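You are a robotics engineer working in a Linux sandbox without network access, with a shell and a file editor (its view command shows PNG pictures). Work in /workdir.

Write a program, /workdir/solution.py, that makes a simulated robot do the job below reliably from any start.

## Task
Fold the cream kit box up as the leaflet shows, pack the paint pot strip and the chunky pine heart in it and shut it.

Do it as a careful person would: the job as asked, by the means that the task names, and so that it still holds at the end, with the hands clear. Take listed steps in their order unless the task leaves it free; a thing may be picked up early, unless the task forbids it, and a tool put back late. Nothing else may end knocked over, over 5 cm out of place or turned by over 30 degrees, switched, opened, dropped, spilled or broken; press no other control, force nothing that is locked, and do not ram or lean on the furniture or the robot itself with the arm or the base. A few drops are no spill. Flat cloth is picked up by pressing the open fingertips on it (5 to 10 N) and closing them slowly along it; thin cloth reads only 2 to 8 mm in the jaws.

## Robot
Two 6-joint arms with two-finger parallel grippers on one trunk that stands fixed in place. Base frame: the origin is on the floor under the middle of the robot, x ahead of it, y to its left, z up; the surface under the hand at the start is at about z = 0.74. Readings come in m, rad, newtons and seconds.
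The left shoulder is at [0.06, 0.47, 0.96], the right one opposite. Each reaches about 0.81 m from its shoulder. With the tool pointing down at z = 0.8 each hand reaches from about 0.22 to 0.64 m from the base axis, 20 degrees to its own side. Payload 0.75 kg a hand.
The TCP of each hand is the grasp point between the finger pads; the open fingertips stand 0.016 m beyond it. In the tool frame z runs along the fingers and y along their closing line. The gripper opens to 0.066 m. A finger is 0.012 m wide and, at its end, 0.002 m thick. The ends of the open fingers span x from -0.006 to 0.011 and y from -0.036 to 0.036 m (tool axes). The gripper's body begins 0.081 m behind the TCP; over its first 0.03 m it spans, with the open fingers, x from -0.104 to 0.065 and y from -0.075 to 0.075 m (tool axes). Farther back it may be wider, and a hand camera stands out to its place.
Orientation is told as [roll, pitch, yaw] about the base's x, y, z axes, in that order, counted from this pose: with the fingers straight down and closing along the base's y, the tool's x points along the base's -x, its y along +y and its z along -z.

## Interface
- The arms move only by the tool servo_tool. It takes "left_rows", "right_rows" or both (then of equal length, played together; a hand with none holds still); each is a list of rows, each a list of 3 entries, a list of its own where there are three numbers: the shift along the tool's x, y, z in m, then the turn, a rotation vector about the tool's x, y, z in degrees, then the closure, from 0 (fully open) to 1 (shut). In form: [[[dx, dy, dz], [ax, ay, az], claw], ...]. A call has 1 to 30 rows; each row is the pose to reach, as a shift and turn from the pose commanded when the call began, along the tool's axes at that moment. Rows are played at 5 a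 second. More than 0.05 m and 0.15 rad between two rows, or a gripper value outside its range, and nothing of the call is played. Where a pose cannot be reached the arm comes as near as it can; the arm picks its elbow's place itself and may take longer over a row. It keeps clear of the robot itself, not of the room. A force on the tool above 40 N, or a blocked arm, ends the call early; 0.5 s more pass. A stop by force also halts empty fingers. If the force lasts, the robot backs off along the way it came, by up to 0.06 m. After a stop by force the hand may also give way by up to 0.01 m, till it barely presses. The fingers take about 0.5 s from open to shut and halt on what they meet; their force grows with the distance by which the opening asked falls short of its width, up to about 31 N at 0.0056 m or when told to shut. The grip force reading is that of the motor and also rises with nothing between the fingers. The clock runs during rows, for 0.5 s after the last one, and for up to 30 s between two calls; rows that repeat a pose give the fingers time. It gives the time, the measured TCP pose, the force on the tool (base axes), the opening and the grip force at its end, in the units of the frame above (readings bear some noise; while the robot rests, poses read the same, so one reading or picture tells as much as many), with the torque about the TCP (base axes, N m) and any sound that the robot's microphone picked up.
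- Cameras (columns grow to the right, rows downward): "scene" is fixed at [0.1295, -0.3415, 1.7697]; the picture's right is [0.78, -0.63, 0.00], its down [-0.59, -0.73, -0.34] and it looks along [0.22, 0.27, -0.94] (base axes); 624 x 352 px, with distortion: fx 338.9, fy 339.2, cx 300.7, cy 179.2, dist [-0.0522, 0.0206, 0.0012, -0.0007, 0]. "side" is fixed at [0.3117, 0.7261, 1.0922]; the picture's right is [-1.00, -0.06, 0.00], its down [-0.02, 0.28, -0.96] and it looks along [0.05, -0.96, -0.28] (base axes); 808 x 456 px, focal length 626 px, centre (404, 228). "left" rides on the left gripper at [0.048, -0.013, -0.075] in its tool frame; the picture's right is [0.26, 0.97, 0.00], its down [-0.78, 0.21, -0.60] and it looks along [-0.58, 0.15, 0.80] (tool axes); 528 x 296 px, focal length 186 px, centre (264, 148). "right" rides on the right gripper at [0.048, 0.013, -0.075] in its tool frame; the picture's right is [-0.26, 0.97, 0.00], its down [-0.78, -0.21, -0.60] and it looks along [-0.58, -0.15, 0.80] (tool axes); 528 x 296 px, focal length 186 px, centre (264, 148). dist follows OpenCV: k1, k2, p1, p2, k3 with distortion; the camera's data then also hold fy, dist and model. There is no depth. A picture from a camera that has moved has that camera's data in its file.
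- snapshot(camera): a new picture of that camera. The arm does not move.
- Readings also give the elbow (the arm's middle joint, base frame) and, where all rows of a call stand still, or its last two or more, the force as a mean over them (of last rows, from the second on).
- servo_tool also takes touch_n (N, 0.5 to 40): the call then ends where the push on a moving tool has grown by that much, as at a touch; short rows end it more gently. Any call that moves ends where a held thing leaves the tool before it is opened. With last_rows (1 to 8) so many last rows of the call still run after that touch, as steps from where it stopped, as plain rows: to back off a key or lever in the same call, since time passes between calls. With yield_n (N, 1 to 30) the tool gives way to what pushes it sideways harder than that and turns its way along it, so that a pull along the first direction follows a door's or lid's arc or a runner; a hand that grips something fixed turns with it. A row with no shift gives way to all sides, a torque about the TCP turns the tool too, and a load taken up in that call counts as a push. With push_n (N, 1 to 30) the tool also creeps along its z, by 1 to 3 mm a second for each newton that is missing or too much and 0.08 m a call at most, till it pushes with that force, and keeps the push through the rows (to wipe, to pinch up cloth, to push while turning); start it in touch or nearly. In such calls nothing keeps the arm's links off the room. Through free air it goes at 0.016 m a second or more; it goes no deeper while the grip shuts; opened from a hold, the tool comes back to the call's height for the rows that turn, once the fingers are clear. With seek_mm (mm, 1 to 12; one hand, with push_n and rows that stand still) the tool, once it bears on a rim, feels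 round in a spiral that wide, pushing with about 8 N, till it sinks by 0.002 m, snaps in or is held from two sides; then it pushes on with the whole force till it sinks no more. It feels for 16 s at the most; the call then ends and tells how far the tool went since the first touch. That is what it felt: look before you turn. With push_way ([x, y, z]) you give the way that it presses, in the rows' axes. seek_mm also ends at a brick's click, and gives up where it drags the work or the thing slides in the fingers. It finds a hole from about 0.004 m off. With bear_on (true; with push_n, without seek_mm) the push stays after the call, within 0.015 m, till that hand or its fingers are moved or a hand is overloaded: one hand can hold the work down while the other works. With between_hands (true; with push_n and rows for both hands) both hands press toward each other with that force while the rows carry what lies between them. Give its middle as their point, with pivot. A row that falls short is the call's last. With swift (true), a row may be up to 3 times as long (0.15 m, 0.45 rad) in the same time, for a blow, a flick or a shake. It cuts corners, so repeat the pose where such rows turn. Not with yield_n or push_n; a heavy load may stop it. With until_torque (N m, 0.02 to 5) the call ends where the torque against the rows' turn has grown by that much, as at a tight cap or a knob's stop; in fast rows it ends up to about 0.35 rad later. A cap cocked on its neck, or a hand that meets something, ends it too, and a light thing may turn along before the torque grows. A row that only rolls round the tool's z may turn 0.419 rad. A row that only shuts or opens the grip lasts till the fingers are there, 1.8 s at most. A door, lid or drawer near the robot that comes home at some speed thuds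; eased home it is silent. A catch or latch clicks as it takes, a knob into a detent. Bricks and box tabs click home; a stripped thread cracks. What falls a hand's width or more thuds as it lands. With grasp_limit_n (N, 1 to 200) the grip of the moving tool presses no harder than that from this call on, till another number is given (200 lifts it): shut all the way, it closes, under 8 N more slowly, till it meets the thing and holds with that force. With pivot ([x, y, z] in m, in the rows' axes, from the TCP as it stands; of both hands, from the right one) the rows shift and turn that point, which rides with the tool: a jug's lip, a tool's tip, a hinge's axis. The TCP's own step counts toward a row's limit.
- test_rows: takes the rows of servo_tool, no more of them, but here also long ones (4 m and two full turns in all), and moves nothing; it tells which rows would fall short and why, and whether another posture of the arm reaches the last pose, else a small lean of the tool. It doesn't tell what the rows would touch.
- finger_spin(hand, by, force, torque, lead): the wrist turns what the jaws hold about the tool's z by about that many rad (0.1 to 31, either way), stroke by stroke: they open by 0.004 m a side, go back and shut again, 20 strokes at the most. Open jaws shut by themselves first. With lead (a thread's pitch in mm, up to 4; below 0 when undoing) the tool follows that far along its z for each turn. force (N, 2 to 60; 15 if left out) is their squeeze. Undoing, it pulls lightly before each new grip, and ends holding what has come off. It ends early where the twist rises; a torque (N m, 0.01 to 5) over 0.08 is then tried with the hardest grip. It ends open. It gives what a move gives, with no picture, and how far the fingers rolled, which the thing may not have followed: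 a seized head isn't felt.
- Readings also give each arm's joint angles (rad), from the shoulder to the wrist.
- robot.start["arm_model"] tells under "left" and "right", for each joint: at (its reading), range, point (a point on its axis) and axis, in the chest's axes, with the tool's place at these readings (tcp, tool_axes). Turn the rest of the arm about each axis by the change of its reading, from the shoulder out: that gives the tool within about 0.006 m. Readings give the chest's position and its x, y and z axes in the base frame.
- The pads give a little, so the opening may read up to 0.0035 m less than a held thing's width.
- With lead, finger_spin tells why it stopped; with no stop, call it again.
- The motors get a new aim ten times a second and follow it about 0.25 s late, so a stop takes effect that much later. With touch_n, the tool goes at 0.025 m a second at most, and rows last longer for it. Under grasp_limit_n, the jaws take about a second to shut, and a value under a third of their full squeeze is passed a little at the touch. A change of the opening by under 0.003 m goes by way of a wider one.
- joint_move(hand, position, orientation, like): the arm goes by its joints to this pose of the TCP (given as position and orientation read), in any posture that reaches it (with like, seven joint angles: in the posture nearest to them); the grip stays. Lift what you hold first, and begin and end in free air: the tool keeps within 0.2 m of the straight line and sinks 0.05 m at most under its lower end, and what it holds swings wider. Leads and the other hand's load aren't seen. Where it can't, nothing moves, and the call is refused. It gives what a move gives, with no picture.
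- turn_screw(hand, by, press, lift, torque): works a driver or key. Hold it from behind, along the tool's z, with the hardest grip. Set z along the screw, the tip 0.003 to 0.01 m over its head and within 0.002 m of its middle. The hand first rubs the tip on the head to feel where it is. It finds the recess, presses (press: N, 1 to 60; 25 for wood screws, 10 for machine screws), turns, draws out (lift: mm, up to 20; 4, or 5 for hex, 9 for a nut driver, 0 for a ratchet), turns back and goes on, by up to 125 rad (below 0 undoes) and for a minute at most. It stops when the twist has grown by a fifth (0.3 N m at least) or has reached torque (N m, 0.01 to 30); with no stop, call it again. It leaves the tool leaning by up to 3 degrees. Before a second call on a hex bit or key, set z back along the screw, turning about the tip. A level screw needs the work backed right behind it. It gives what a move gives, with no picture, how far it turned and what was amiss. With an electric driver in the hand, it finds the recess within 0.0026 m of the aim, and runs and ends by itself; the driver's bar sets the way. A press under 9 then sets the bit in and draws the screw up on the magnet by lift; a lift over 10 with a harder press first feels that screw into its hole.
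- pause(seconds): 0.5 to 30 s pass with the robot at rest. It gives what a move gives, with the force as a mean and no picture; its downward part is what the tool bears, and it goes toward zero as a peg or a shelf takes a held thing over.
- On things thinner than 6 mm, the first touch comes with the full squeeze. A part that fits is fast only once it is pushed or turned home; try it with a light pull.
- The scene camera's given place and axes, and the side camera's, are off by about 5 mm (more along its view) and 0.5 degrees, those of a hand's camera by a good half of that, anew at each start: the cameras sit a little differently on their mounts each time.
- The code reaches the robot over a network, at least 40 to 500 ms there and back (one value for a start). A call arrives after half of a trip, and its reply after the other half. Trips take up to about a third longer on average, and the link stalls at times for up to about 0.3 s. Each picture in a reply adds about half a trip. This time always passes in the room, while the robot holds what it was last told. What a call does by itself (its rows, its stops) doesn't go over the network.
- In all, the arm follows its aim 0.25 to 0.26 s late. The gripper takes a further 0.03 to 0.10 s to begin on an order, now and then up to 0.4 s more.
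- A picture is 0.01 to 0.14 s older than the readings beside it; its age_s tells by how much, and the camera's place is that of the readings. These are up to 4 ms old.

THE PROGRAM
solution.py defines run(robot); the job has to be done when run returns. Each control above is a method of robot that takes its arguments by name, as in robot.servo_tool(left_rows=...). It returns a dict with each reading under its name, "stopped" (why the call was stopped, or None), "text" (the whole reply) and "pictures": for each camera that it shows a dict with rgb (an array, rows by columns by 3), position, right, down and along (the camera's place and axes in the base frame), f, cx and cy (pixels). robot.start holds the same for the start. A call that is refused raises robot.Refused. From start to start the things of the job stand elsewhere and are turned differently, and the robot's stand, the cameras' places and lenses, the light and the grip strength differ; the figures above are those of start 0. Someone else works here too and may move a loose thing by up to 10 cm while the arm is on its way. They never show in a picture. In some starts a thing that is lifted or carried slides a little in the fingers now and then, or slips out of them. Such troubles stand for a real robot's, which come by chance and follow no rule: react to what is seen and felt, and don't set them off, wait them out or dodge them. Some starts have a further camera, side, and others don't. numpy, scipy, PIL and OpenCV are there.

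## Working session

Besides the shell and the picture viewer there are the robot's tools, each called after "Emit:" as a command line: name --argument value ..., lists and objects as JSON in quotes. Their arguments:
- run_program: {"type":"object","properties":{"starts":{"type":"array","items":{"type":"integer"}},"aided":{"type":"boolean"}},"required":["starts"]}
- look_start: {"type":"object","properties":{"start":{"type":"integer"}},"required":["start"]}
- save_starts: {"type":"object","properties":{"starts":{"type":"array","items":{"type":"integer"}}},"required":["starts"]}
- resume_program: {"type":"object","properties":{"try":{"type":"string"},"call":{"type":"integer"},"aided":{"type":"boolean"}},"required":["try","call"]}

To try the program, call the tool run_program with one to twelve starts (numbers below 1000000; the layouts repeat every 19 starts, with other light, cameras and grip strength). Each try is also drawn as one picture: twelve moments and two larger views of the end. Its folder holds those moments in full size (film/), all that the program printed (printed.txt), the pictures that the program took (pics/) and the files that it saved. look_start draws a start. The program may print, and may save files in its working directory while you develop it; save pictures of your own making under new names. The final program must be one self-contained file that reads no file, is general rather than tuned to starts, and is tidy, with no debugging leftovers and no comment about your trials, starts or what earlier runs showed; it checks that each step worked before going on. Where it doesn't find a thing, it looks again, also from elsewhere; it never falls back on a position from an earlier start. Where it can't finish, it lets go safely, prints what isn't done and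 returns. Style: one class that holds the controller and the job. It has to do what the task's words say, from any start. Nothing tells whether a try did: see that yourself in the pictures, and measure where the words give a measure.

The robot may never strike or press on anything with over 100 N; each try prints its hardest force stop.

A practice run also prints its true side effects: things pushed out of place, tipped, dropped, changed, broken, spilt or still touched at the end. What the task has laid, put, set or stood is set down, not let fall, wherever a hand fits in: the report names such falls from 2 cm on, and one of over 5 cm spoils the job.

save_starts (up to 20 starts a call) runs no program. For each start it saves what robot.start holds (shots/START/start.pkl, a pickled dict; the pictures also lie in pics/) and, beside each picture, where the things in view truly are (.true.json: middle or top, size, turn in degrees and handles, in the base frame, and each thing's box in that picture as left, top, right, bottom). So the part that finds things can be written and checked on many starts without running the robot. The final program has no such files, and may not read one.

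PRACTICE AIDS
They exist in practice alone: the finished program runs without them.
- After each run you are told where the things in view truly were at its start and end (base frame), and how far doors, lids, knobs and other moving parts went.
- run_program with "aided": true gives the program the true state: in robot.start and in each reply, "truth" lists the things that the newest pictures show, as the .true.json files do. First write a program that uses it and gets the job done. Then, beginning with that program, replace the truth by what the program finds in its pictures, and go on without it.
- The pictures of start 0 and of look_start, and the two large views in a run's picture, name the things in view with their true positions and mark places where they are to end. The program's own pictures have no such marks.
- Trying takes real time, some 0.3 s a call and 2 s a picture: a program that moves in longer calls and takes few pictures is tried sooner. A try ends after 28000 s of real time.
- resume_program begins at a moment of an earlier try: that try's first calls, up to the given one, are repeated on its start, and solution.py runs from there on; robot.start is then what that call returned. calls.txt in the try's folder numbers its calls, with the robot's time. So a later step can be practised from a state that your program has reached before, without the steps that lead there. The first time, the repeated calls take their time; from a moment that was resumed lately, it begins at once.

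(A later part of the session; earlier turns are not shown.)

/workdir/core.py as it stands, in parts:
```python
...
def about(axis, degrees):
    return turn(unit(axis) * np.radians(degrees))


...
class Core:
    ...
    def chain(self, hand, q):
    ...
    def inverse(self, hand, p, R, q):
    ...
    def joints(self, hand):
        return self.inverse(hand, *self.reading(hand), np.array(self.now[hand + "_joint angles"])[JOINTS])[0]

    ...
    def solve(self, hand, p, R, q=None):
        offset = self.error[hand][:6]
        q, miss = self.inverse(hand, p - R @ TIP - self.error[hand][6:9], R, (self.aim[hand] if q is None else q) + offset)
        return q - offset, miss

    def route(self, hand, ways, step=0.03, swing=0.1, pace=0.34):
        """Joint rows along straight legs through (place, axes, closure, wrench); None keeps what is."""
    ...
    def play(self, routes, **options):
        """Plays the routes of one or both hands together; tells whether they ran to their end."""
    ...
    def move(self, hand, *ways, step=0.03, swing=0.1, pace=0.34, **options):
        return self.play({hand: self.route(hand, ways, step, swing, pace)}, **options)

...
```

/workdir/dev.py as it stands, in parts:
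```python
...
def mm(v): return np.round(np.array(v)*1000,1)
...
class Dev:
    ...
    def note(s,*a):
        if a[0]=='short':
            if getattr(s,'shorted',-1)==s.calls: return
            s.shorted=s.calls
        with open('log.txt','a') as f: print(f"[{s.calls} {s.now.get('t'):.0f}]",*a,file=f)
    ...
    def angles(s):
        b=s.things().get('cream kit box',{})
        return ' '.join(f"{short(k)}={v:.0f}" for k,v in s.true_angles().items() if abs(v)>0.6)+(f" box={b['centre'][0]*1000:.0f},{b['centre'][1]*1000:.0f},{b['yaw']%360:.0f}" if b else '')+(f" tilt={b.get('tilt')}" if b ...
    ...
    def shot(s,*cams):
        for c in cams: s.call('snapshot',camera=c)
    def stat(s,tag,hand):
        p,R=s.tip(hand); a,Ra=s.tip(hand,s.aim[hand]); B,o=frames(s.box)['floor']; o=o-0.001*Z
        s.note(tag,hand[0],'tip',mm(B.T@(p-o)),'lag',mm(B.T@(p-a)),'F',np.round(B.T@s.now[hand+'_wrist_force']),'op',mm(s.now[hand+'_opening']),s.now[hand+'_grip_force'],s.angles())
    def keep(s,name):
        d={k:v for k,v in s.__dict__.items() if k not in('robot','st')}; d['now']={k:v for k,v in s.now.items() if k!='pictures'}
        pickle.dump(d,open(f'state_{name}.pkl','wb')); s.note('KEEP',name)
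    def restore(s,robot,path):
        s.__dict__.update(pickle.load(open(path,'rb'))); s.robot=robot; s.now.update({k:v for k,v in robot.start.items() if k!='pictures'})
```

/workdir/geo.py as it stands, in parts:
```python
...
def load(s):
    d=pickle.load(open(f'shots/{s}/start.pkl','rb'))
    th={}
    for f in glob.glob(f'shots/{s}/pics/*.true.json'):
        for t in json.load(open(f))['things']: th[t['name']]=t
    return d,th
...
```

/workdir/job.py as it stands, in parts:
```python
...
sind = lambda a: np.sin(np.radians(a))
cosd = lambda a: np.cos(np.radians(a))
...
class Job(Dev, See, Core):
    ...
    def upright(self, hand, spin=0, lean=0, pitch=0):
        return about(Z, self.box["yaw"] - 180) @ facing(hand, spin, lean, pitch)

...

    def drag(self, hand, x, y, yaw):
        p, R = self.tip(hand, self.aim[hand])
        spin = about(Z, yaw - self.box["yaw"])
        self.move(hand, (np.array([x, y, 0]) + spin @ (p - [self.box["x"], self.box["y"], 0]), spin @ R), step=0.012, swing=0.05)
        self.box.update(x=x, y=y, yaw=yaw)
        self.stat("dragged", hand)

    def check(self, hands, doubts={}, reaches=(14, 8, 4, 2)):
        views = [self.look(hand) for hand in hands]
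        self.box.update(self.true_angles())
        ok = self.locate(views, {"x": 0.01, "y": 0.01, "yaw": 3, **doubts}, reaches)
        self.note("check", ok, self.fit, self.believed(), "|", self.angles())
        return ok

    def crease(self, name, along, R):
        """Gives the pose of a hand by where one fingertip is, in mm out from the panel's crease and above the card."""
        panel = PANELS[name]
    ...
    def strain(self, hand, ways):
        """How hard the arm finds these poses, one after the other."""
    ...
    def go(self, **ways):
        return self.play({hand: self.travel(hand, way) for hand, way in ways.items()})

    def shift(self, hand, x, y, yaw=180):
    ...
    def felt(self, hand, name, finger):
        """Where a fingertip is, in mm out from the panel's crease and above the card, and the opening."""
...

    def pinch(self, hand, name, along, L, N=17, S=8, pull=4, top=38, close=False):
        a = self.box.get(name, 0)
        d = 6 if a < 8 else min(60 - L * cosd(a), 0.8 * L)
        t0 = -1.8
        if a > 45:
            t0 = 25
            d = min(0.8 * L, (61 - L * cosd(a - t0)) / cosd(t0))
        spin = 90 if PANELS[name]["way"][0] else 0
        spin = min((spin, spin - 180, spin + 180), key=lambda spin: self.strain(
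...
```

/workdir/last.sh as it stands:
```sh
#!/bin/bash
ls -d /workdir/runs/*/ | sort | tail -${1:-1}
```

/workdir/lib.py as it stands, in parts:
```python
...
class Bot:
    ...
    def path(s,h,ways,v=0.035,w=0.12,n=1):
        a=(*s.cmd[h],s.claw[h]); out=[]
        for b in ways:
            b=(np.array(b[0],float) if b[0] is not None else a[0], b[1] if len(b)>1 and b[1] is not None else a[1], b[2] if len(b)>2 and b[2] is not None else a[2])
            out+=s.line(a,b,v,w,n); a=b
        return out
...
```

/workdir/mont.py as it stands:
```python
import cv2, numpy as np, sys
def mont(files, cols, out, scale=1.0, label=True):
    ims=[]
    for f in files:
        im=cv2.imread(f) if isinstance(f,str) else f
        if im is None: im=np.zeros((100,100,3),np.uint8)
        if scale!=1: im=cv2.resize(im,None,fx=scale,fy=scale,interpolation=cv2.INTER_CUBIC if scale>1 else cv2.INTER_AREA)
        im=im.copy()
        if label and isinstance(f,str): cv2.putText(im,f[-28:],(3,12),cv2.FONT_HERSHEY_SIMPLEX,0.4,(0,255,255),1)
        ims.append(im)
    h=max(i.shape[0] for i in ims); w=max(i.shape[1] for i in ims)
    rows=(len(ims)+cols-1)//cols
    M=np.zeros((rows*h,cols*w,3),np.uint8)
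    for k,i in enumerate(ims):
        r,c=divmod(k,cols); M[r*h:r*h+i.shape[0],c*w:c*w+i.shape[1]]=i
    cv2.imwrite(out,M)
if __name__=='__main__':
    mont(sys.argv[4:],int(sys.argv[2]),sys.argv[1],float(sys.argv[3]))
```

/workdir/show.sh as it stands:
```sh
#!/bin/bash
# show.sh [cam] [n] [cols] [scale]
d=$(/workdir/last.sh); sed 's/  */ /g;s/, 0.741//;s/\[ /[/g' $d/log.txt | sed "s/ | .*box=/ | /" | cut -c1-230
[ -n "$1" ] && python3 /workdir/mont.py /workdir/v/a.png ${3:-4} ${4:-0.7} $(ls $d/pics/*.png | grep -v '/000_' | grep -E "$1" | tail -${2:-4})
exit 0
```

```bash
cd /workdir; cat > t.py <<'E'
import sys,pickle
from job import *
class Rb: start={}
j=Job.__new__(Job); j.restore(Rb,'/workdir/runs/026_start10/state_c.pkl')
f=open(sys.argv[1]+'/pics.pkl','rb'); last=None
print('friction',np.round(PLAY/GIVE,2))
while True:
    try: d=pickle.load(f)
    except EOFError: break
    if not int(sys.argv[2])<=d['call']<=int(sys.argv[3]): continue
    j.now=d['now']; q=j.joints('right'); p,R,pts,ax=j.chain('right',q)
    J=np.hstack([np.cross(ax,p-pts),ax]); W=np.r_[j.now['right_wrist_force'],j.now['right_moment']]
    tau=J@W
    tip=j.tip('right')[0]
    Jt=np.hstack([np.cross(ax,p+R@TIP-pts),ax])
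    dq=np.degrees(q-last) if last is not None else q*0; last=q
    act=np.linalg.solve(J,tau+np.sign(np.round(dq,1))*PLAY/GIVE)
    print(d['call'],'dq',np.round(dq,1),'tau',np.round(tau,1),'W',np.round(W[:3]),'act',np.round(act[:3]),np.round(act[3:],1))
E
python3 t.py runs/031_start10 78 140
```

```text
friction [0.16 3.2  2.18 0.17 0.55 0.17]
79 dq [ 0.  0.  0.  0.  0. -0.] tau [-0.4 -7.1 -4.7  0.1 -0.6  0. ] W [ 5.  3. 12.] act [ 5.  3. 12.] [-0.1  0.5 -0. ]
81 dq [ 0.1 -0.7  1.3 -0.5 -1.5  0.4] tau [-0.4 -7.1 -4.7  0.2 -0.5  0.1] W [ 5.  3. 13.] act [-16. -12.  18.] [ 2.9 -4.2 -0.3]
83 dq [ 0.4 -0.9  1.6 -1.1 -1.9  0.9] tau [-0.3 -6.6 -5.1  0.2 -1.2  0.1] W [ 6.  4. 11.] act [-14. -10.  16.] [ 3.  -4.2 -0.2]
85 dq [ 0.4 -0.9  1.7 -1.2 -2.   1.1] tau [-0.3 -6.9 -5.2  0.1 -1.   0.1] W [ 6.  4. 12.] act [-14. -10.  17.] [ 2.9 -4.  -0.1]
87 dq [ 0.4 -1.   1.8 -1.4 -2.2  1.4] tau [-0.1 -7.1 -4.9  0.1 -0.8  0. ] W [ 5.  4. 13.] act [-14. -11.  18.] [ 2.9 -3.8  0. ]
89 dq [ 0.8 -1.6  3.1 -2.8 -3.7  2.7] tau [ 0.1 -7.  -5.4  0.  -1.2  0. ] W [ 6.  5. 12.] act [-12.  -9.  17.] [ 2.8 -3.6  0.2]
91 dq [ 1.5 -1.9  4.2 -4.7 -4.6  4.9] tau [ 0.7 -2.7 -1.7  0.1 -0.3  0. ] W [0. 2. 5.] act [-17. -12.  10.] [ 2.8 -3.7  0.4]
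93 dq [ 2.1 -2.   5.7 -8.4 -6.5  8.8] tau [ 1.  -4.7 -2.5  0.1 -0.2  0. ] W [-1.  2. 10.] act [-17. -12.  15.] [ 2.8 -3.1  0.7]
95 dq [ -5.8   4.5 -19.7  19.2  26.5 -20.1] tau [-0.2  1.   1.9 -0.1  1.   0. ] W [-4. -4. -0.] act [17. 12. -4.] [-3.1  4.8  0.1]
97 dq [ 19.3 -20.7  44.   -2.2 -24.   21.1] tau [ 0.1 -0.8 -0.6  0.1 -0.1  0. ] W [0. 1. 2.] act [-10. -13.   8.] [ 2.9 -2.6 -0.1]
101 dq [-0.7  4.  -0.6  0.3 -3.  -1.1] tau [-0.  -7.3 -1.1 -0.4  1.2 -0. ] W [-4. -6. 23.] act [ 5.  5. 13.] [-1.6  1.1  0.1]
103 dq [-0.5  0.2 -0.5  1.3  0.8 -1.5] tau [ 0.5 -7.4 -1.5 -0.3  1.  -0. ] W [-5. -4. 23.] act [ 6.  9. 16.] [-2.9  2.   0.2]
105 dq [-0.9  0.2 -0.7  2.4  1.4 -2.8] tau [ 0.1 -7.7 -1.6 -0.4  1.1  0. ] W [-4. -5. 24.] act [ 7.  8. 17.] [-2.9  2.1  0.2]
107 dq [-0.6  0.4 -1.   1.4  1.6 -1.6] tau [-0.  -7.9 -2.  -0.3  1.   0. ] W [-3. -5. 24.] act [ 8.  9. 16.] [-2.8  2.1  0.3]
109 dq [-0.9  0.4 -1.   2.1  1.8 -2.5] tau [ 0.3 -7.5 -1.5 -0.2  1.2  0. ] W [-4. -5. 23.] act [ 7.  8. 16.] [-2.8  2.2  0.4]
111 dq [-1.3  0.9 -2.   2.9  3.5 -3.3] tau [-0.  -7.6 -1.5 -0.3  1.3  0. ] W [-4. -5. 23.] act [ 8.  8. 16.] [-2.7  2.3  0.5]
113 dq [-1.6  1.3 -2.5  2.9  4.3 -3.4] tau [ 0.  -8.1 -1.8 -0.2  1.4  0. ] W [-4. -5. 24.] act [ 8.  8. 17.] [-2.6  2.4  0.7]
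115 dq [-2.6  2.4 -4.   4.3  6.7 -4.8] tau [-0.3 -7.8 -1.5 -0.2  1.9  0. ] W [-3. -6. 23.] act [10.  7. 17.] [-2.5  2.7  1. ]
117 dq [-2.4  3.3 -4.9  3.1  7.8 -3.3] tau [ 0.1 -7.5 -1.3  0.2  2.3  0. ] W [-4. -4. 22.] act [10.  8. 16.] [-2.3  3.1  1.2]
119 dq [ 10.6 -15.   16.2 -18.1 -21.3  21.4] tau [-0.1 -0.  -1.6  0.1 -0.8  0.1] W [ 3.  4. -2.] act [ -8. -10.   4.] [ 2.9 -2.7 -0.2]
121 dq [-40.8  11.2 -16.9   0.2   7.4 -38.2] tau [ 0.2 -0.8 -0.8  0.  -0.2 -0. ] W [1. 1. 2.] act [20.  5. -4.] [-0.7  4.6  0.2]
125 dq [-0.2  2.1  2.1 -0.5 -5.3  0.1] tau [ 0.3 -5.8 -4.1  0.2 -0.5  0. ] W [ 5.  2. 12.] act [1. 1. 4.] [-0.  -0.9 -0.2]
127 dq [-0.  -0.4  0.7 -0.  -1.  -0. ] tau [ 0.1 -5.3 -3.6 -0.  -0.3 -0. ] W [ 4.  1. 12.] act [-14.  -3.  18.] [ 0.9 -3.7  0. ]
129 dq [ 0.2 -0.9  1.6 -0.5 -2.4  0.7] tau [ 0.2 -5.3 -3.9  0.2 -0.6  0. ] W [ 4.  2. 11.] act [-14.  -2.  18.] [ 0.5 -3.9 -0.2]
131 dq [ 0.2 -0.8  1.5 -0.8 -2.2  0.8] tau [-0.3 -5.5 -4.2 -0.1 -0.7 -0. ] W [ 5.  1. 12.] act [-12.  -3.  18.] [ 0.4 -3.7 -0.1]
133 dq [ 0.3 -0.9  1.7 -0.9 -2.5  1. ] tau [-0.  -5.2 -4.2  0.  -0.8 -0. ] W [ 6.  1. 11.] act [-12.  -3.  17.] [ 0.5 -3.7 -0.1]
135 dq [ 0.4 -1.4  2.7 -1.9 -4.   2. ] tau [-0.1 -4.9 -4.4 -0.1 -1.1  0. ] W [ 6.  1. 10.] act [-11.  -3.  16.] [ 0.4 -3.6 -0.1]
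137 dq [ 0.7 -1.7  3.8 -3.8 -5.9  4.2] tau [-0.2 -4.7 -4.7 -0.2 -1.3  0. ] W [7. 1. 9.] act [-10.  -3.  16.] [ 0.4 -3.5 -0.1]
139 dq [ 1.2 -2.   6.  -9.2 -8.4  9.7] tau [-0.1 -1.  -1.1 -0.1 -0.4 -0. ] W [2. 0. 2.] act [-15.  -4.   9.] [ 0.4 -3.7  0. ]
```

```bash
cd /workdir; cat > solution.py <<'E'
import sys; sys.path.insert(0,'/workdir')
from job import *
def run(robot):
    j=Job.__new__(Job); j.restore(robot,'/workdir/runs/026_start10/state_c.pkl')
    h='right'
    def tq(tag):
        q=j.joints(h); p,R,pts,ax=j.chain(h,q); J=np.hstack([np.cross(ax,p-pts),ax]); W=np.r_[j.now['right_wrist_force'],j.now['right_moment']]
        qc=j.inverse(h,*j.sent[h],q)[0]
        j.note(tag,'lag',mm(j.tip(h)[0]-j.tip(h,j.aim[h])[0]),'F',np.round(W[:3]),'tau',np.round(J@W,1),'q-cmd-sag',np.round(np.degrees(q-qc-j.sag(h,q)),2),'lead',np.round(j.lead[h]/PLAY,1)[:5])
    for name,spin in (('left side',-90),('right side',-90)):
      for N,z0 in ((0,20),(17,0)):
        pose=j.crease(name,30,j.upright(h,spin))
        j.go(right=pose(-1,-30,z0+25,60,0))
        j.move(h,*[pose(-1,-30,z+z0,60,0,f) for z,f in ((6,0),(1,0),(0,N))],step=0.005); tq(f'{name} N={N} down')
        for a in (10,20,30,38):
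            j.move(h,*[pose(-1,-30,z0+2*sind(t),60,t,N) for t in (a-5,a)],swing=0.145); tq(f'tilt {a}')
        j.move(h,pose(-1,-30,30,60,38))
E
```

```text
(no output)
```

Emit:
resume_program --try "runs/026_start10" --call 73

```text
start 10: the program ran to its end; ended at 164 s after 28 calls; force stops 0; side effects: none; picture: runs/033_start10/film.png
truly, at the start (base frame, m): cream kit box middle [0.382, -0.011, 0.741], turned -172.0 degrees; paint pot strip middle [0.355, 0.302, 0.752], turned -99.0 degrees; cream kit box inside top [0.382, -0.012, 0.742], turned -172.0 degrees; chunky pine heart middle [0.459, 0.251, 0.75], turned 147.0 degrees; cream kit box right side middle [0.28, -0.025, 0.741], turned to -0.0 degrees (shut 90.0, open 0.0); cream kit box back wall middle [0.396, -0.117, 0.741], turned to -0.0 degrees (shut 90.0, open 0.0); cream kit box right back ear middle [0.295, -0.13, 0.741], turned to 0.0 degrees (shut 90.0, open 0.0); cream kit box front wall middle [0.367, 0.095, 0.741], turned to -0.0 degrees (shut 90.0, open 0.0); cream kit box inner wall middle [0.359, 0.152, 0.741], turned to -0.0 degrees (shut 90.0, open 0.0); cream kit box right front ear middle [0.266, 0.081, 0.741], turned to -0.0 degrees (shut 90.0, open 0.0); cream kit box left side middle [0.484, 0.003, 0.741], turned to -0.0 degrees (shut 90.0, open 0.0); cream kit box wall top middle [0.363, 0.124, 0.741], turned to -0.0 degrees (shut 90.0, open 0.0); cream kit box left back ear middle [0.498, -0.102, 0.741], turned to 0.0 degrees (shut 90.0, open 0.0); cream kit box left front ear middle [0.469, 0.109, 0.741], turned to -0.0 degrees (shut 90.0, open 0.0); cream kit box lid middle [0.41, -0.218, 0.741], turned to 0.0 degrees (shut 90.0, open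 0.0); blue sock middle [0.549, 0.345, 0.744], its own corners (two of the hem, then the upper outer ends) [[0.408, 0.382, 0.745], [0.541, 0.279, 0.745], [0.701, 0.352, 0.746], [0.674, 0.402, 0.747]], the middle of its top edge [0.521, 0.35, 0.741], 100% lying open
truly, at the end (base frame, m): cream kit box middle [0.366, -0.141, 0.741], turned -179.0 degrees; paint pot strip middle [0.355, 0.302, 0.752], turned -99.0 degrees; cream kit box inside top [0.367, -0.142, 0.742], turned -179.0 degrees; chunky pine heart middle [0.459, 0.251, 0.75], turned 147.0 degrees; cream kit box right side middle [0.264, -0.143, 0.741], turned to 0.1 degrees (shut 90.0, open 0.0); cream kit box right back ear middle [0.267, -0.249, 0.741], turned to 0.2 degrees (shut 90.0, open 0.0); cream kit box back wall middle [0.369, -0.248, 0.741], turned to 0.1 degrees (shut 90.0, open 0.0); cream kit box right front ear middle [0.262, -0.036, 0.741], turned to -0.0 degrees (shut 90.0, open 0.0); cream kit box front wall middle [0.364, -0.034, 0.741], turned to 0.1 degrees (shut 90.0, open 0.0); cream kit box left side middle [0.469, -0.138, 0.741], turned to 0.1 degrees (shut 90.0, open 0.0); cream kit box wall top middle [0.363, -0.004, 0.741], turned to 0.0 degrees (shut 90.0, open 0.0); cream kit box left back ear middle [0.471, -0.245, 0.741], turned to 0.3 degrees (shut 90.0, open 0.0); cream kit box lid middle [0.371, -0.35, 0.741], turned to -0.1 degrees (shut 90.0, open 0.0); cream kit box right lid wing middle [0.279, -0.356, 0.741], turned to 0.2 degrees (shut 90.0, open 0.0); cream kit box inner wall middle [0.363, 0.024, 0.741], turned to 0.0 degrees (shut 90.0, open 0.0); cream kit box left front ear middle [0.466, -0.031, 0.741], turned to 0.2 degrees (shut 90.0, open 0.0)
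truly, parts that move: cream kit box right side turns from 90 (shut) to 0 (open) degrees: -0 at the start, -0 to 0.4 on the way, 0.1 at the end; cream kit box back wall turns from 90 (shut) to 0 (open) degrees: -0 at the start, -0 to 0.1 on the way, 0.1 at the end; cream kit box right back ear turns from 90 (shut) to 0 (open) degrees: 0 at the start, 0 to 0.2 on the way, 0.2 at the end; cream kit box front wall turns from 90 (shut) to 0 (open) degrees: -0 at the start, -0 to 0.1 on the way, 0.1 at the end; cream kit box inner wall turns from 90 (shut) to 0 (open) degrees: -0 at the start, -0 to -0 on the way, 0 at the end; cream kit box right front ear turns from 90 (shut) to 0 (open) degrees: -0 at the start, -0 to -0 on the way, -0 at the end; cream kit box left side turns from 90 (shut) to 0 (open) degrees: -0 at the start, -0 to 0.3 on the way, 0.1 at the end; cream kit box wall top turns from 90 (shut) to 0 (open) degrees: -0 at the start, -0 to -0 on the way, 0 at the end
```

```bash
cd /workdir; ./show.sh
```

```text
[75 124] left side N=0 down lag [-1.6 -1.4 -1. ] F [1. 0. 1.] tau [-0.2 -0.6 -0.4 -0.1 -0. 0. ] q-cmd-sag [0.17 -0.98 0.12 0. -0.1 0.17] lead [-1. 1. 1. -1. -1.]
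[76 125] tilt 10 lag [-2.6 -0.5 -2.4] F [5. 4. -3.] tau [0.1 0.4 -1.7 -0. -1.2 -0. ] q-cmd-sag [-0.11 0.92 -0.22 0.49 0.23 -0.26] lead [1. -1. 1. -1. -1.]
[77 127] tilt 20 lag [-2.1 -0.2 -2.6] F [3. 3. -3.] tau [0.1 0.6 -1. -0.1 -0.7 -0. ] q-cmd-sag [-0.03 1.03 -0.36 0.3 0.25 -0.08] lead [1. -1. 1. -1. -1.]
[78 128] tilt 30 lag [-2.9 -0.5 -2.6] F [3. 3. -2.] tau [0.2 0.5 -0.9 -0. -0.5 0. ] q-cmd-sag [-0.04 0.9 -0.24 0.72 0.17 -0.11] lead [1. -1. 1. -1. -1.]
[79 129] tilt 38 lag [-2.2 -0.6 -2. ] F [2. 3. -3.] tau [0.6 0.6 -0.9 -0.1 -0.7 0. ] q-cmd-sag [-0.01 0.91 -0.46 1.07 -0.08 -0.82] lead [1. -1. 1. -1. 1.]
[82 136] left side N=17 down lag [-1.4 -2.4 -0.1] F [-4. -4. 27.] tau [-0.5 -12. -4.1 -0.1 1.6 -0. ] q-cmd-sag [0.04 -3.09 -0.58 0.18 0.21 0.08] lead [-1. 1. 1. -1. -1.]
[83 137] tilt 10 lag [-1.4 -2.1 -0.7] F [2. 1. 16.] tau [0.1 -7.7 -4.4 -0.1 -0.3 -0.1] q-cmd-sag [-0.29 -1.17 -1.24 0.35 0.66 -0.6 ] lead [1. -1. 1. -1. -1.]
[84 138] tilt 20 lag [-1.7 -2. -0.7] F [2. 2. 15.] tau [0.1 -7.4 -4.5 -0.4 -0.6 0. ] q-cmd-sag [-0.31 -1.24 -1.26 0.72 0.52 -0.74] lead [1. -1. 1. -1. -1.]
[85 139] tilt 30 lag [-1.8 -1.7 -0.6] F [1. 2. 15.] tau [0.2 -7. -4.1 -0.6 -0.1 0. ] q-cmd-sag [-0.28 -1.34 -1.12 0.67 0.23 -0.47] lead [1. -1. 1. -1. -1.]
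[86 140] tilt 38 lag [-2. -1.2 -0.5] F [0. 1. 13.] tau [0.3 -6.4 -3.8 -0.7 0.4 0. ] q-cmd-sag [-0.08 -1.39 -0.9 -0.66 0. 0.48] lead [1. -1. 1. -1. 1.]
[89 147] right side N=0 down lag [-3.3 -1.5 -2.8] F [0. 1. 1.] tau [0.2 -0.5 -0.4 0. -0. -0. ] q-cmd-sag [0.11 -0.54 -0.15 -0.08 0.18 0.01] lead [1. 1. 1. 0.8 -1. ]
[90 148] tilt 10 lag [1.1 -0.9 -1. ] F [-3. -3. 1.] tau [0.1 0.4 1.5 -0.1 0.8 -0. ] q-cmd-sag [0.01 -0.57 0.31 -0.28 -0.11 -0.03] lead [-1. 1. -1. 1. 1.]
[91 149] tilt 20 lag [0.7 -1.2 -1.3] F [-3. -3. 1.] tau [0.2 0.4 1.4 -0.2 0.7 0. ] q-cmd-sag [0.03 -0.75 0.67 -0.25 -0.55 -0.03] lead [-1. 1. -1. 1. 1.]
[92 150] tilt 30 lag [1.6 -1.3 -1. ] F [-3. -3. 1.] tau [0.3 0.4 1.4 -0.2 0.8 -0. ] q-cmd-sag [0.02 -0.7 0.43 -0.44 -0.34 0.3 ] lead [-1. 1. -1. 1. 1.]
[93 152] tilt 38 lag [0.7 -1.7 -0.8] F [-4. -3. 0.] tau [0.4 0.6 1.6 -0.3 0.7 -0. ] q-cmd-sag [0.09 -0.71 0.44 -0.52 -0.16 0.3 ] lead [-1. 1. -1. 1. 1.]
[96 158] right side N=17 down lag [-1.8 -1.4 0.2] F [-2. -4. 30.] tau [-0.5 -10.6 -3.7 -0.4 0.9 0. ] q-cmd-sag [-0.03 -2.61 -0.99 -0.34 0.4 0.26] lead [1. 1. 1. 1. -1.]
[97 159] tilt 10 lag [-2. -1.2 -0.1] F [-5. -6. 24.] tau [0.1 -8.2 -1.4 -0.1 1.8 0. ] q-cmd-sag [0.36 -2.57 0.01 -0.37 0.02 0.79] lead [-1. 1. -1. 1. 1.]
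[98 160] tilt 20 lag [-1.7 -1.5 -0.4] F [-4. -5. 24.] tau [0.1 -8.5 -1.7 0.2 2.3 0. ] q-cmd-sag [0.22 -2.55 0.14 -0.02 0.14 0.58] lead [-1. 1. -1. 1. 1.]
[99 162] tilt 30 lag [-1.6 -1.3 -0.6] F [-4. -4. 22.] tau [0.2 -7.8 -1.3 0.5 2.7 0.1] q-cmd-sag [0.26 -2.45 0.11 0.06 0.41 0.83] lead [-1. 1. -1. 1. 1.]
[100 163] tilt 38 lag [-1.4 -1.4 -0.6] F [-4. -5. 24.] tau [0.2 -8.2 -1. 0.7 3.5 0.1] q-cmd-sag [0.11 -2.34 0.09 0.39 0.73 0.59] lead [-1. 1. -1. 1. 1.]
```

```bash
cd /workdir
python3 - <<'E'
s=open('job.py').read()
a=s.index('    def pinch('); b=s.index('POSES =')
s=s[:a]+'''    def straddle(self, hand, name, along, d, gap, tilt, top, force):
        """Sets one fingertip on the card, d mm inside a crease, with the other one beyond the panel's edge."""
        spin = 90 if PANELS[name]["way"][0] else 0
        spin = min((spin, spin - 180, spin + 180), key=lambda spin: self.strain(
            hand, [self.crease(name, along, self.upright(hand, spin))(-1, -d, 0, 60, t) for t in np.linspace(tilt, top, 4)]))
        self.go(**{hand: self.crease(name, along, self.upright(hand, spin))(-1, -d + 3, 62, gap, tilt)})
        assert self.check([hand])
        pose = self.crease(name, along, self.upright(hand, spin))
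        self.play({hand: self.route(hand, [pose(-1, -d + 3, 10, gap, tilt)], 0.02)
                   + [self.route(hand, [pose(-1, -d, z, gap, tilt, f)])[-1] for z, f in ((5, 0), (1, 0), (0, force / 2), (0, force))]})
        self.st(f"{name} {self.box.get(name, 0):.0f} d={d:.0f} {spin} down", hand)
        return pose

    def let_go(self, hand, pose, u, z, top):
        gap = 1000 * self.now[hand + "_opening"]
        self.claw[hand] = 1 - gap / 66
        self.move(hand, pose(-1, u, z + 2 * sind(top), min(gap + 4, 66), top, 6), pose(-1, u, z + 2 * sind(top), 66, top, 6),
                  pose(-1, u, z, 66, 10, 4), pose(-1, u, 5, 66, 10), pose(-1, u + 5, 20, 66, 10), pose(-1, u + 5, 62, 66, 0), pace=0.08, grasp_limit_n=200)
        assert self.check([hand])

    def pinch(self, hand, name, along, L, top=38, N=17, S=3.5, pull=3):
        a = self.box.get(name, 0)
        d, t0 = 6 if a < 8 else 61 - L * cosd(a), -1.8
        pose = self.straddle(hand, name, along, d, min(66, L + d + 6), t0, top, N)
        u, z, gap = self.felt(hand, name, -1)
        firm = lambda way: (*way[:2], 1, way[3])
        width = L * cosd(a) - u
        self.move(hand, firm(pose(-1, u, z, width, t0, N, pull)), pace=1, grasp_limit_n=6)
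        self.st("shut", hand)
        rise = np.arctan2(L * sind(a), width)
        ways = []
        for t in (-1.2, -0.8, 0, *np.linspace(3, top, 8)):
            line = rise + np.radians(t - t0)
            width = (np.sqrt(L * L - (u * np.sin(line)) ** 2) - u * np.cos(line)) * np.cos(line - np.radians(t))
            ways.append(firm(pose(-1, u, z + 2 * sind(t), width, t, N, pull)))
        self.move(hand, *ways, swing=0.145, grasp_limit_n=S)
        self.shot(hand)
        self.st("up", hand)
        self.let_go(hand, pose, u, z, top)

    def sweep(self, hand, name, along, L, angle, top=36, N=10):
        d = min(61 - L * cosd(self.box[name]), 0.8 * L)
        pose = self.straddle(hand, name, along, d, 66, 2, top, N)
        u, z, gap = self.felt(hand, name, -1)
        angle = min(angle, 90 + top + np.degrees(np.arcsin(-u * cosd(top) / L)))
        end = max((1 - u * sind(angle)) / sind(angle - top), 8)
        self.move(hand, *[pose(-1, u, z + 2 * sind(t), min(0.65 * L - u * cosd(t), 62), t, N) for t in np.linspace(2, top, 4)],
                  pose(-1, u, z + 2 * sind(top), end, top, N), pace=0.08)
        self.shot(hand)
        self.st(f"swept {angle:.0f} {end:.0f}", hand)
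        self.let_go(hand, pose, u, z, top)

    def bend(self, hand, name, along, L, rest):
        for _ in range(8):
            a = self.box.get(name, 0)
            if a > rest - 3:
                return
            if a < 31:
                self.pinch(hand, name, along, L)
            else:
                self.sweep(hand, name, along, L, 12 + rest / 0.6)


'''+s[b:]
open('job.py','w').write(s)
E
cat > solution.py <<'E'
import sys; sys.path.insert(0,'/workdir')
from job import *
def run(robot):
    j=Job.__new__(Job); j.restore(robot,'/workdir/runs/026_start10/state_c.pkl')
    j.shift('right',0.385,-0.08); j.shift('right',0.385,-0.03)
    j.keep('flat')
    j.bend('right','right side',40,52.8,89)
    j.bend('right','left side',40,52.8,89)
    j.keep('sides')
E
sed -i 's#cut -c1-230#grep -v "check True" | cut -c1-200#' show.sh
```

```text
(no output)
```

Emit:
resume_program --try "runs/026_start10" --call 73 --aided true

```text
start 10: the program crashed; ended at 251 s after 80 calls; force stops 0; side effects: none; picture: runs/034_start10/film.png
truly, at the start (base frame, m): cream kit box middle [0.382, -0.011, 0.741], turned -172.0 degrees; paint pot strip middle [0.355, 0.302, 0.752], turned -99.0 degrees; cream kit box inside top [0.382, -0.012, 0.742], turned -172.0 degrees; chunky pine heart middle [0.459, 0.251, 0.75], turned 147.0 degrees; cream kit box right side middle [0.28, -0.025, 0.741], turned to -0.0 degrees (shut 90.0, open 0.0); cream kit box back wall middle [0.396, -0.117, 0.741], turned to -0.0 degrees (shut 90.0, open 0.0); cream kit box right back ear middle [0.295, -0.13, 0.741], turned to 0.0 degrees (shut 90.0, open 0.0); cream kit box front wall middle [0.367, 0.095, 0.741], turned to -0.0 degrees (shut 90.0, open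 0.0); cream kit box inner wall middle [0.359, 0.152, 0.741], turned to -0.0 degrees (shut 90.0, open 0.0); cream kit box right front ear middle [0.266, 0.081, 0.741], turned to -0.0 degrees (shut 90.0, open 0.0); cream kit box left side middle [0.484, 0.003, 0.741], turned to -0.0 degrees (shut 90.0, open 0.0); cream kit box wall top middle [0.363, 0.124, 0.741], turned to -0.0 degrees (shut 90.0, open 0.0); cream kit box left back ear middle [0.498, -0.102, 0.741], turned to 0.0 degrees (shut 90.0, open 0.0); cream kit box left front ear middle [0.469, 0.109, 0.741], turned to -0.0 degrees (shut 90.0, open 0.0); cream kit box lid middle [0.41, -0.218, 0.741], turned to 0.0 degrees (shut 90.0, open 0.0); blue sock middle [0.549, 0.345, 0.744], its own corners (two of the hem, then the upper outer ends) [[0.408, 0.382, 0.745], [0.541, 0.279, 0.745], [0.701, 0.352, 0.746], [0.674, 0.402, 0.747]], the middle of its top edge [0.521, 0.35, 0.741], 100% lying open
truly, at the end (base frame, m): cream kit box middle [0.456, -0.029, 0.741], turned 178.0 degrees; paint pot strip middle [0.355, 0.302, 0.752], turned -99.0 degrees; cream kit box inside top [0.456, -0.031, 0.743], turned 178.0 degrees; chunky pine heart middle [0.459, 0.251, 0.75], turned 147.0 degrees; cream kit box right side middle [0.366, -0.025, 0.764], turned to 58.0 degrees (shut 90.0, open 0.0); cream kit box right back ear middle [0.361, -0.132, 0.763], turned to 0.2 degrees (shut 90.0, open 0.0); cream kit box back wall middle [0.451, -0.136, 0.741], turned to -0.0 degrees (shut 90.0, open 0.0); cream kit box right front ear middle [0.37, 0.082, 0.763], turned to 0.1 degrees (shut 90.0, open 0.0); cream kit box right lid wing middle [0.354, -0.238, 0.741], turned to 0.2 degrees (shut 90.0, open 0.0);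 cream kit box front wall middle [0.46, 0.078, 0.741], turned to 0.2 degrees (shut 90.0, open 0.0); cream kit box lid middle [0.447, -0.238, 0.741], turned to 0.0 degrees (shut 90.0, open 0.0); cream kit box wall top middle [0.461, 0.107, 0.741], turned to -0.1 degrees (shut 90.0, open 0.0); cream kit box left side middle [0.558, -0.033, 0.741], turned to 0.5 degrees (shut 90.0, open 0.0); cream kit box left back ear middle [0.554, -0.14, 0.741], turned to 0.0 degrees (shut 90.0, open 0.0); cream kit box inner wall middle [0.463, 0.136, 0.741], turned to -0.1 degrees (shut 90.0, open 0.0); cream kit box left front ear middle [0.563, 0.073, 0.742], turned to 0.3 degrees (shut 90.0, open 0.0)
truly, parts that move: cream kit box right side turns from 90 (shut) to 0 (open) degrees: -0 at the start, -0 to 117.1 on the way, 58 at the end; cream kit box back wall turns from 90 (shut) to 0 (open) degrees: -0 at the start, -0 to 0.5 on the way, -0 at the end; cream kit box right back ear turns from 90 (shut) to 0 (open) degrees: 0 at the start, 0 to 0.3 on the way, 0.2 at the end; cream kit box front wall turns from 90 (shut) to 0 (open) degrees: -0 at the start, -0 to 0.6 on the way, 0.2 at the end; cream kit box inner wall turns from 90 (shut) to 0 (open) degrees: -0 at the start, -0.2 to -0 on the way, -0.1 at the end; cream kit box right front ear turns from 90 (shut) to 0 (open) degrees: -0 at the start, -0 to 0.2 on the way, 0.1 at the end; cream kit box left side turns from 90 (shut) to 0 (open) degrees: -0 at the start, -0 to 0.8 on the way, 0.5 at the end; cream kit box wall top turns from 90 (shut) to 0 (open) degrees: -0 at the start, -0.1 to -0 on the way, -0.1 at the end
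Traceback (most recent call last):
  File "solution.py", line 7, in run
    j.bend('right','right side',40,52.8,89)
    ~~~~~~^^^^^^^^^^^^^^^^^^^^^^^^^^^^^^^^^
  File "/workdir/job.py", line 221, in bend
    self.sweep(hand, name, along, L, 12 + rest / 0.6)
    ~~~~~~~~~~^^^^^^^^^^^^^^^^^^^^^^^^^^^^^^^^^^^^^^^
  File "/workdir/job.py", line 211, in sweep
    self.let_go(hand, pose, u, z, top)
    ~~~~~~~~~~~^^^^^^^^^^^^^^^^^^^^^^^
  File "/workdir/job.py", line 179, in let_go
    assert self.check([hand])
           ~~~~~~~~~~^^^^^^^^
AssertionError
```

```bash
cd /workdir; ./show.sh
```

```text
[77 124] hold r tip [1.6 30.3 2. ] lag [1.6 0.3 -0.1] F [4. 3. 19.] op 66.0 0.0 box=369,-138,181
[78 126] dragged r tip [-6.8 39.4 2.2] lag [-6.8 9.4 0.1] F [3. 8. 16.] op 64.6 0.0 box=387,-89,181
[80 128] shifted 393.5,-88.7,180.5 (102, 102, 0.09)
[84 134] hold r tip [-0.2 30.8 2. ] lag [-0.2 0.8 0. ] F [3. 3. 17.] op 65.7 0.0 box=387,-87,181
[85 135] dragged r tip [-8.2 39.2 2.2] lag [-8.2 9.2 0.2] F [-0. 7. 19.] op 65.1 0.1 box=387,-87,181
[87 137] shifted 393.1,-87.6,180.6 (101, 100, 0.07)
[91 144] hold r tip [0.9 31.8 2.1] lag [0.9 1.8 -0. ] F [4. 4. 17.] op 65.2 0.1 box=387,-86,181
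[92 145] dragged r tip [-6.9 39.1 2.3] lag [-6.9 9.1 0.2] F [1. 6. 21.] op 65.1 0.1 box=387,-86,181
[94 146] shifted 392.9,-86.0,180.4 (97, 97, 0.08)
[98 153] hold r tip [0.5 30.7 2.2] lag [0.5 0.7 0.2] F [3. 3. 18.] op 65.6 0.1 box=387,-84,181
[99 154] dragged r tip [-14.5 42.7 2.4] lag [-14.5 12.7 0.4] F [2. 9. 16.] op 64.8 0.1 box=395,-41,180
[101 156] shifted 400.8,-41.4,179.7 (103, 106, 0.1)
[105 163] hold r tip [-0. 31. 2.1] lag [-0. 1. 0.1] F [2. 2. 15.] op 65.5 0.0 box=394,-40,180
[106 164] dragged r tip [-14.9 42.5 2.4] lag [-14.9 12.5 0.4] F [-6. 1. 10.] op 65.3 0.0 box=394,-39,180
[108 166] shifted 398.8,-39.9,179.7 (99, 100, 0.1)
[112 172] hold r tip [0. 30.4 2.2] lag [0. 0.4 -0. ] F [0. -0. 16.] op 65.8 0.0 box=393,-38,180
[113 173] dragged r tip [-12.4 39.9 2.4] lag [-12.4 9.9 0.2] F [-3. 4. 13.] op 65.3 0.0 box=393,-38,180
[115 175] shifted 398.4,-39.0,179.6 (94, 97, 0.11)
[115 175] KEEP flat
[118 182] right side 0 d=6 -90 down in [-6. 0.5] out [59.6 -1.6] tilt -1.8 F [-2. 26.] 65.7 0.1 box=392,-37,180
[119 184] shut in [-5.6 0.5] out [52.6 -1.3] tilt -1.9 F [6. 24.] 58.2 4.3 box=392,-37,180
[121 187] up in [-1.7 1.4] out [24.5 21.6] tilt 37.7 F [-2. 12.] 33.1 0.0 Rs=7 box=387,-40,180
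[126 197] right side 7 d=6 270 down in [-6.5 0.6] out [59.4 -1.5] tilt -1.8 F [1. 27.] 65.9 0.0 Rs=7 box=393,-36,180
[127 199] shut in [-6.1 0.3] out [52. -1.4] tilt -1.7 F [5. 26.] 58.2 8.3 Rs=7 box=393,-36,180
[129 202] up in [-1.3 1.5] out [37.3 32.4] tilt 38.7 F [7. 20.] 49.5 12.4 Rs=44 box=396,-36,180
[134 212] right side 20 d=12 270 down in [-11. 0.5] out [54.4 -1.5] tilt -1.7 F [0. 29.] 65.4 0.1 Rs=20 box=399,-34,180
[135 213] shut in [-10.9 0.3] out [46.7 -1.6] tilt -1.9 F [5. 22.] 57.6 7.5 Rs=20 box=399,-34,180
[137 217] up in [-6.1 1.8] out [30.5 31.2] tilt 38.8 F [3. 23.] 46.9 8.6 Rs=63 box=404,-33,180
[142 226] right side 31 d=16 -90 down in [-16.9 0.5] out [48.7 2.7] tilt 1.9 F [0. 21.] 65.6 0.0 Rs=31 box=410,-32,180
[144 230] swept 141 12 in [-7.7 1.2] out [0.8 7.6] tilt 36.9 F [8. 16.] 10.7 0.0 Rs=117 box=410,-31,180
[149 241] right side 61 d=35 -90 down in [-35.2 0.4] out [30.3 2.7] tilt 2.0 F [0. 20.] 65.5 0.0 Rs=61 box=419,-31,179
[149 241] short right [0.366 -0.07 0.756] 0.008 [43. 69. 36. 24. 103. -43.]
[151 246] swept 159 16 in [-45.1 35.2] out [-28.4 45.9] tilt 32.7 F [6. 1.] 19.9 0.4 Rs=91 Ls=1 box=458,-29,177 tilt=1
[151 246] short right [0.379 -0.066 0.77 ] 0.0169 [42. 69. 30. 24. 106. -43.]
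[153 251] check False (32, 148, 0.48) 423.7,-30.9,179.6 Rs=58 | 456,-29,178
```

```bash
cd /workdir
python3 - <<'E'
s=open('job.py').read()
a=s.index('    def drag('); b=s.index('    def check(')
s=s[:a]+'''    def drag(self, hand, x, y, yaw):
        p, R = self.tip(hand)
        spin = about(Z, yaw - self.box["yaw"])
        goal = np.array([x, y, 0]) + spin @ (p - [self.box["x"], self.box["y"], 0])
        aim = np.r_[goal[:2], self.tip(hand, self.aim[hand])[0][2]]
        for _ in range(4):
            self.move(hand, (aim, spin @ R), step=0.012, swing=0.05)
            miss = (goal - self.tip(hand)[0]) * [1, 1, 0]
            if np.linalg.norm(miss) < 0.003:
                break
            aim = aim + miss * min(1, 0.015 / np.linalg.norm(miss))
        self.stat("dragged", hand)
        self.move(hand, (np.r_[self.tip(hand)[0][:2], aim[2]],))
        self.box.update(x=x, y=y, yaw=yaw)

'''+s[b:]
a=s.index('    def let_go('); b=s.index('    def pinch(')
s=s[:a]+'''    def let_go(self, hand, name, pose, top):
        u, z, gap = self.felt(hand, name, -1)
        rows = [pose(-1, u, z + up, min(gap + wider, 66), top) for up, wider in ((1, 4), (4, 4), (6, 20), (7, 36), (8, 52))]
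        rows = [self.route(hand, [row], 1, 1, 1)[-1][:2] + (np.zeros(6),) for row in rows]
        self.play({hand: rows}, grasp_limit_n=200)
        self.move(hand, pose(-1, u + 3, 12, 66, 12), pose(-1, u + 8, 62, 66, 0))
        assert self.check([hand])
        self.note("left", self.angles())

'''+s[b:]
s=s.replace("self.let_go(hand, pose, u, z, top)","self.let_go(hand, name, pose, top)")
s=s.replace("def sweep(self, hand, name, along, L, angle, top=36, N=10):","def sweep(self, hand, name, along, L, angle, top=36, N=13, pull=3):")
s=s.replace("62), t, N) for t","62), t, N, pull) for t").replace("end, top, N), pace=0.08)","end, top, N, pull), pace=0.08)")
s=s.replace("d, t0 = 6 if a < 8 else","d, t0 = 5 if a < 3 else 8 if a < 8 else")
open('job.py','w').write(s)
E
cat > solution.py <<'E'
import sys; sys.path.insert(0,'/workdir')
from job import *
def run(robot):
    j=Job.__new__(Job); j.restore(robot,'/workdir/runs/026_start10/state_c.pkl')
    j.shift('right',0.374,-0.03)
    j.keep('flat')
    j.bend('right','right side',55,52.8,89)
    j.bend('right','left side',55,52.8,89)
    j.keep('sides')
E
```

```text
(no output)
```

Emit:
resume_program --try "runs/026_start10" --call 73 --aided true

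```text
start 10: the program crashed; ended at 222 s after 61 calls; force stops 0; side effects: none; picture: runs/035_start10/film.png
truly, at the start (base frame, m): cream kit box middle [0.382, -0.011, 0.741], turned -172.0 degrees; paint pot strip middle [0.355, 0.302, 0.752], turned -99.0 degrees; cream kit box inside top [0.382, -0.012, 0.742], turned -172.0 degrees; chunky pine heart middle [0.459, 0.251, 0.75], turned 147.0 degrees; cream kit box right side middle [0.28, -0.025, 0.741], turned to -0.0 degrees (shut 90.0, open 0.0); cream kit box back wall middle [0.396, -0.117, 0.741], turned to -0.0 degrees (shut 90.0, open 0.0); cream kit box right back ear middle [0.295, -0.13, 0.741], turned to 0.0 degrees (shut 90.0, open 0.0); cream kit box front wall middle [0.367, 0.095, 0.741], turned to -0.0 degrees (shut 90.0, open 0.0); cream kit box inner wall middle [0.359, 0.152, 0.741], turned to -0.0 degrees (shut 90.0, open 0.0); cream kit box right front ear middle [0.266, 0.081, 0.741], turned to -0.0 degrees (shut 90.0, open 0.0); cream kit box left side middle [0.484, 0.003, 0.741], turned to -0.0 degrees (shut 90.0, open 0.0); cream kit box wall top middle [0.363, 0.124, 0.741], turned to -0.0 degrees (shut 90.0, open 0.0); cream kit box left back ear middle [0.498, -0.102, 0.741], turned to 0.0 degrees (shut 90.0, open 0.0); cream kit box left front ear middle [0.469, 0.109, 0.741], turned to -0.0 degrees (shut 90.0, open 0.0); cream kit box lid middle [0.41, -0.218, 0.741], turned to 0.0 degrees (shut 90.0, open 0.0); blue sock middle [0.549, 0.345, 0.744], its own corners (two of the hem, then the upper outer ends) [[0.408, 0.382, 0.745], [0.541, 0.279, 0.745], [0.701, 0.352, 0.746], [0.674, 0.402, 0.747]], the middle of its top edge [0.521, 0.35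, 0.741], 100% lying open
truly, at the end (base frame, m): cream kit box middle [0.458, -0.018, 0.741], turned 177.0 degrees; paint pot strip middle [0.355, 0.302, 0.752], turned -99.0 degrees; cream kit box inside top [0.458, -0.019, 0.743], turned 177.0 degrees; chunky pine heart middle [0.459, 0.251, 0.75], turned 147.0 degrees; cream kit box right back ear middle [0.369, -0.12, 0.766], turned to -2.3 degrees (shut 90.0, open 0.0); cream kit box right side middle [0.376, -0.014, 0.767], turned to 76.4 degrees (shut 90.0, open 0.0); cream kit box back wall middle [0.452, -0.125, 0.741], turned to -0.1 degrees (shut 90.0, open 0.0); cream kit box right front ear middle [0.38, 0.093, 0.766], turned to -2.1 degrees (shut 90.0, open 0.0); cream kit box right lid wing middle [0.354, -0.226, 0.741], turned to 0.3 degrees (shut 90.0, open 0.0); cream kit box lid middle [0.447, -0.227, 0.741], turned to 0.0 degrees (shut 90.0, open 0.0); cream kit box front wall middle [0.464, 0.089, 0.741], turned to 0.0 degrees (shut 90.0, open 0.0); cream kit box left back ear middle [0.555, -0.13, 0.742], turned to 0.6 degrees (shut 90.0, open 0.0); cream kit box left side middle [0.56, -0.023, 0.741], turned to 0.4 degrees (shut 90.0, open 0.0); cream kit box wall top middle [0.465, 0.118, 0.741], turned to 0.0 degrees (shut 90.0, open 0.0); cream kit box inner wall middle [0.467, 0.147, 0.741], turned to -0.0 degrees (shut 90.0, open 0.0); cream kit box left lid wing middle [0.539, -0.235, 0.741], turned to 0.2 degrees (shut 90.0, open 0.0)
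truly, parts that move: cream kit box right side turns from 90 (shut) to 0 (open) degrees: -0 at the start, -0 to 144.5 on the way, 76.4 at the end; cream kit box back wall turns from 90 (shut) to 0 (open) degrees: -0 at the start, -0.1 to 0.3 on the way, -0.1 at the end; cream kit box right back ear turns from 90 (shut) to 0 (open) degrees: 0 at the start, -11 to 0.3 on the way, -2.3 at the end; cream kit box front wall turns from 90 (shut) to 0 (open) degrees: -0 at the start, -0 to 0.6 on the way, 0 at the end; cream kit box inner wall turns from 90 (shut) to 0 (open) degrees: -0 at the start, -0.1 to -0 on the way, -0 at the end; cream kit box right front ear turns from 90 (shut) to 0 (open) degrees: -0 at the start, -10.9 to 0.2 on the way, -2.1 at the end; cream kit box left side turns from 90 (shut) to 0 (open) degrees: -0 at the start, -0 to 0.4 on the way, 0.4 at the end; cream kit box wall top turns from 90 (shut) to 0 (open) degrees: -0 at the start, -0 to -0 on the way, 0 at the end
Traceback (most recent call last):
  File "solution.py", line 7, in run
    j.bend('right','right side',55,52.8,89)
    ~~~~~~^^^^^^^^^^^^^^^^^^^^^^^^^^^^^^^^^
  File "/workdir/job.py", line 231, in bend
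    self.sweep(hand, name, along, L, 12 + rest / 0.6)
    ~~~~~~~~~~^^^^^^^^^^^^^^^^^^^^^^^^^^^^^^^^^^^^^^^
  File "/workdir/job.py", line 221, in sweep
    self.let_go(hand, name, pose, top)
    ~~~~~~~~~~~^^^^^^^^^^^^^^^^^^^^^^^
  File "/workdir/job.py", line 188, in let_go
    assert self.check([hand])
           ~~~~~~~~~~^^^^^^^^
AssertionError
```

```bash
cd /workdir; ./show.sh
```

```text
[77 124] hold r tip [1.6 30.3 2. ] lag [1.6 0.3 -0.1] F [4. 3. 19.] op 66.0 0.0 box=369,-138,181
[80 129] dragged r tip [3.3 -82.1 2.6] lag [-18.3 12.7 0.5] F [-6. 1. 12.] op 65.4 0.1 box=368,-28,181
[83 132] shifted 375.1,-30.0,180.5 (90, 91, 0.07)
[83 132] KEEP flat
[86 139] right side 0 d=5 270 down in [-5.2 0.6] out [60.4 -1.4] tilt -1.8 F [0. 32.] 65.7 0.0 box=369,-28,181
[87 141] shut in [-4.7 0.7] out [52.7 -1. ] tilt -1.7 F [6. 24.] 57.4 6.6 box=368,-28,181
[89 144] up in [-0.5 1.5] out [23.6 20.3] tilt 38.1 F [1. 13.] 30.5 0.0 Rs=9 box=362,-31,181
[92 149] left Rs=9 box=371,-26,181
[95 154] right side 9 d=9 -90 down in [-8.3 0.6] out [57. -1.5] tilt -1.8 F [1. 29.] 65.4 0.1 Rs=9 box=371,-26,181
[96 155] shut in [-8.3 0.3] out [51.3 -1.6] tilt -1.8 F [7. 25.] 59.6 8.5 Rs=9 box=371,-26,181
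[98 159] up in [-3.2 1.5] out [37.2 34. ] tilt 38.8 F [7. 21.] 51.9 7.5 Rs=53 box=371,-26,181
[101 163] left Rs=24 box=375,-25,181
[104 168] right side 24 d=13 -90 down in [-12.5 0.5] out [53.1 -1.6] tilt -1.8 F [-1. 33.] 65.7 0.1 Rs=24 box=376,-25,180
[105 170] shut in [-12.2 0.5] out [45.5 -1.2] tilt -1.7 F [5. 23.] 57.7 6.2 Rs=24 box=375,-25,180
[107 174] up in [-10.4 1.5] out [27.8 31.3] tilt 38.0 F [5. 20.] 48.4 5.1 Rs=74 box=376,-25,180
[110 178] left Rs=37 box=380,-23,180
[113 183] right side 37 d=19 -90 down in [-19.2 0.6] out [46.3 2.8] tilt 1.9 F [1. 23.] 65.5 0.1 Rs=37 box=380,-23,180
[115 188] swept 143 13 in [-15.8 1.1] out [-5.1 9.2] tilt 36.7 F [10. 21.] 13.4 0.0 Rs=128 box=379,-23,180
[118 192] left Rs=65 box=396,-18,180
[121 197] right side 65 d=39 270 down in [-38.2 0.1] out [27. 2.4] tilt 2.0 F [4. 23.] 65.3 0.1 Rs=65 box=396,-18,180
[123 202] swept 160 17 in [-33.9 2.3] out [-18.9 13.6] tilt 37.0 F [7. 20.] 18.8 8.1 Rs=144 Rf=-11 Rb=-11 box=397,-17,180
[126 206] left Rs=76 Rf=-2 Rb=-2 box=409,-15,180
[129 211] right side 76 d=42 -90 down in [-43.1 0.2] out [22.9 2.5] tilt 2.0 F [-1. 22.] 66.0 0.1 Rs=76 Rf=-2 Rb=-2 box=409,-14,180
[129 211] short right [0.363 -0.069 0.757] 0.0055 [43. 69. 36. 24. 103. -43.]
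[131 216] swept 160 19 in [-60.5 37.7] out [-44.5 47.8] tilt 32.0 F [-3. 1.] 18.9 1.3 Rs=97 Rf=-2 Rb=-2 box=458,-18,177
[131 216] short right [0.387 -0.064 0.79 ] 0.0449 [42. 69. 21. 25. 112. -41.]
[134 222] check False (26, 174, 0.67) 414.7,-13.7,180.2 Rs=76 Rf=-2 Rb=-2 | 458,-18,177
```

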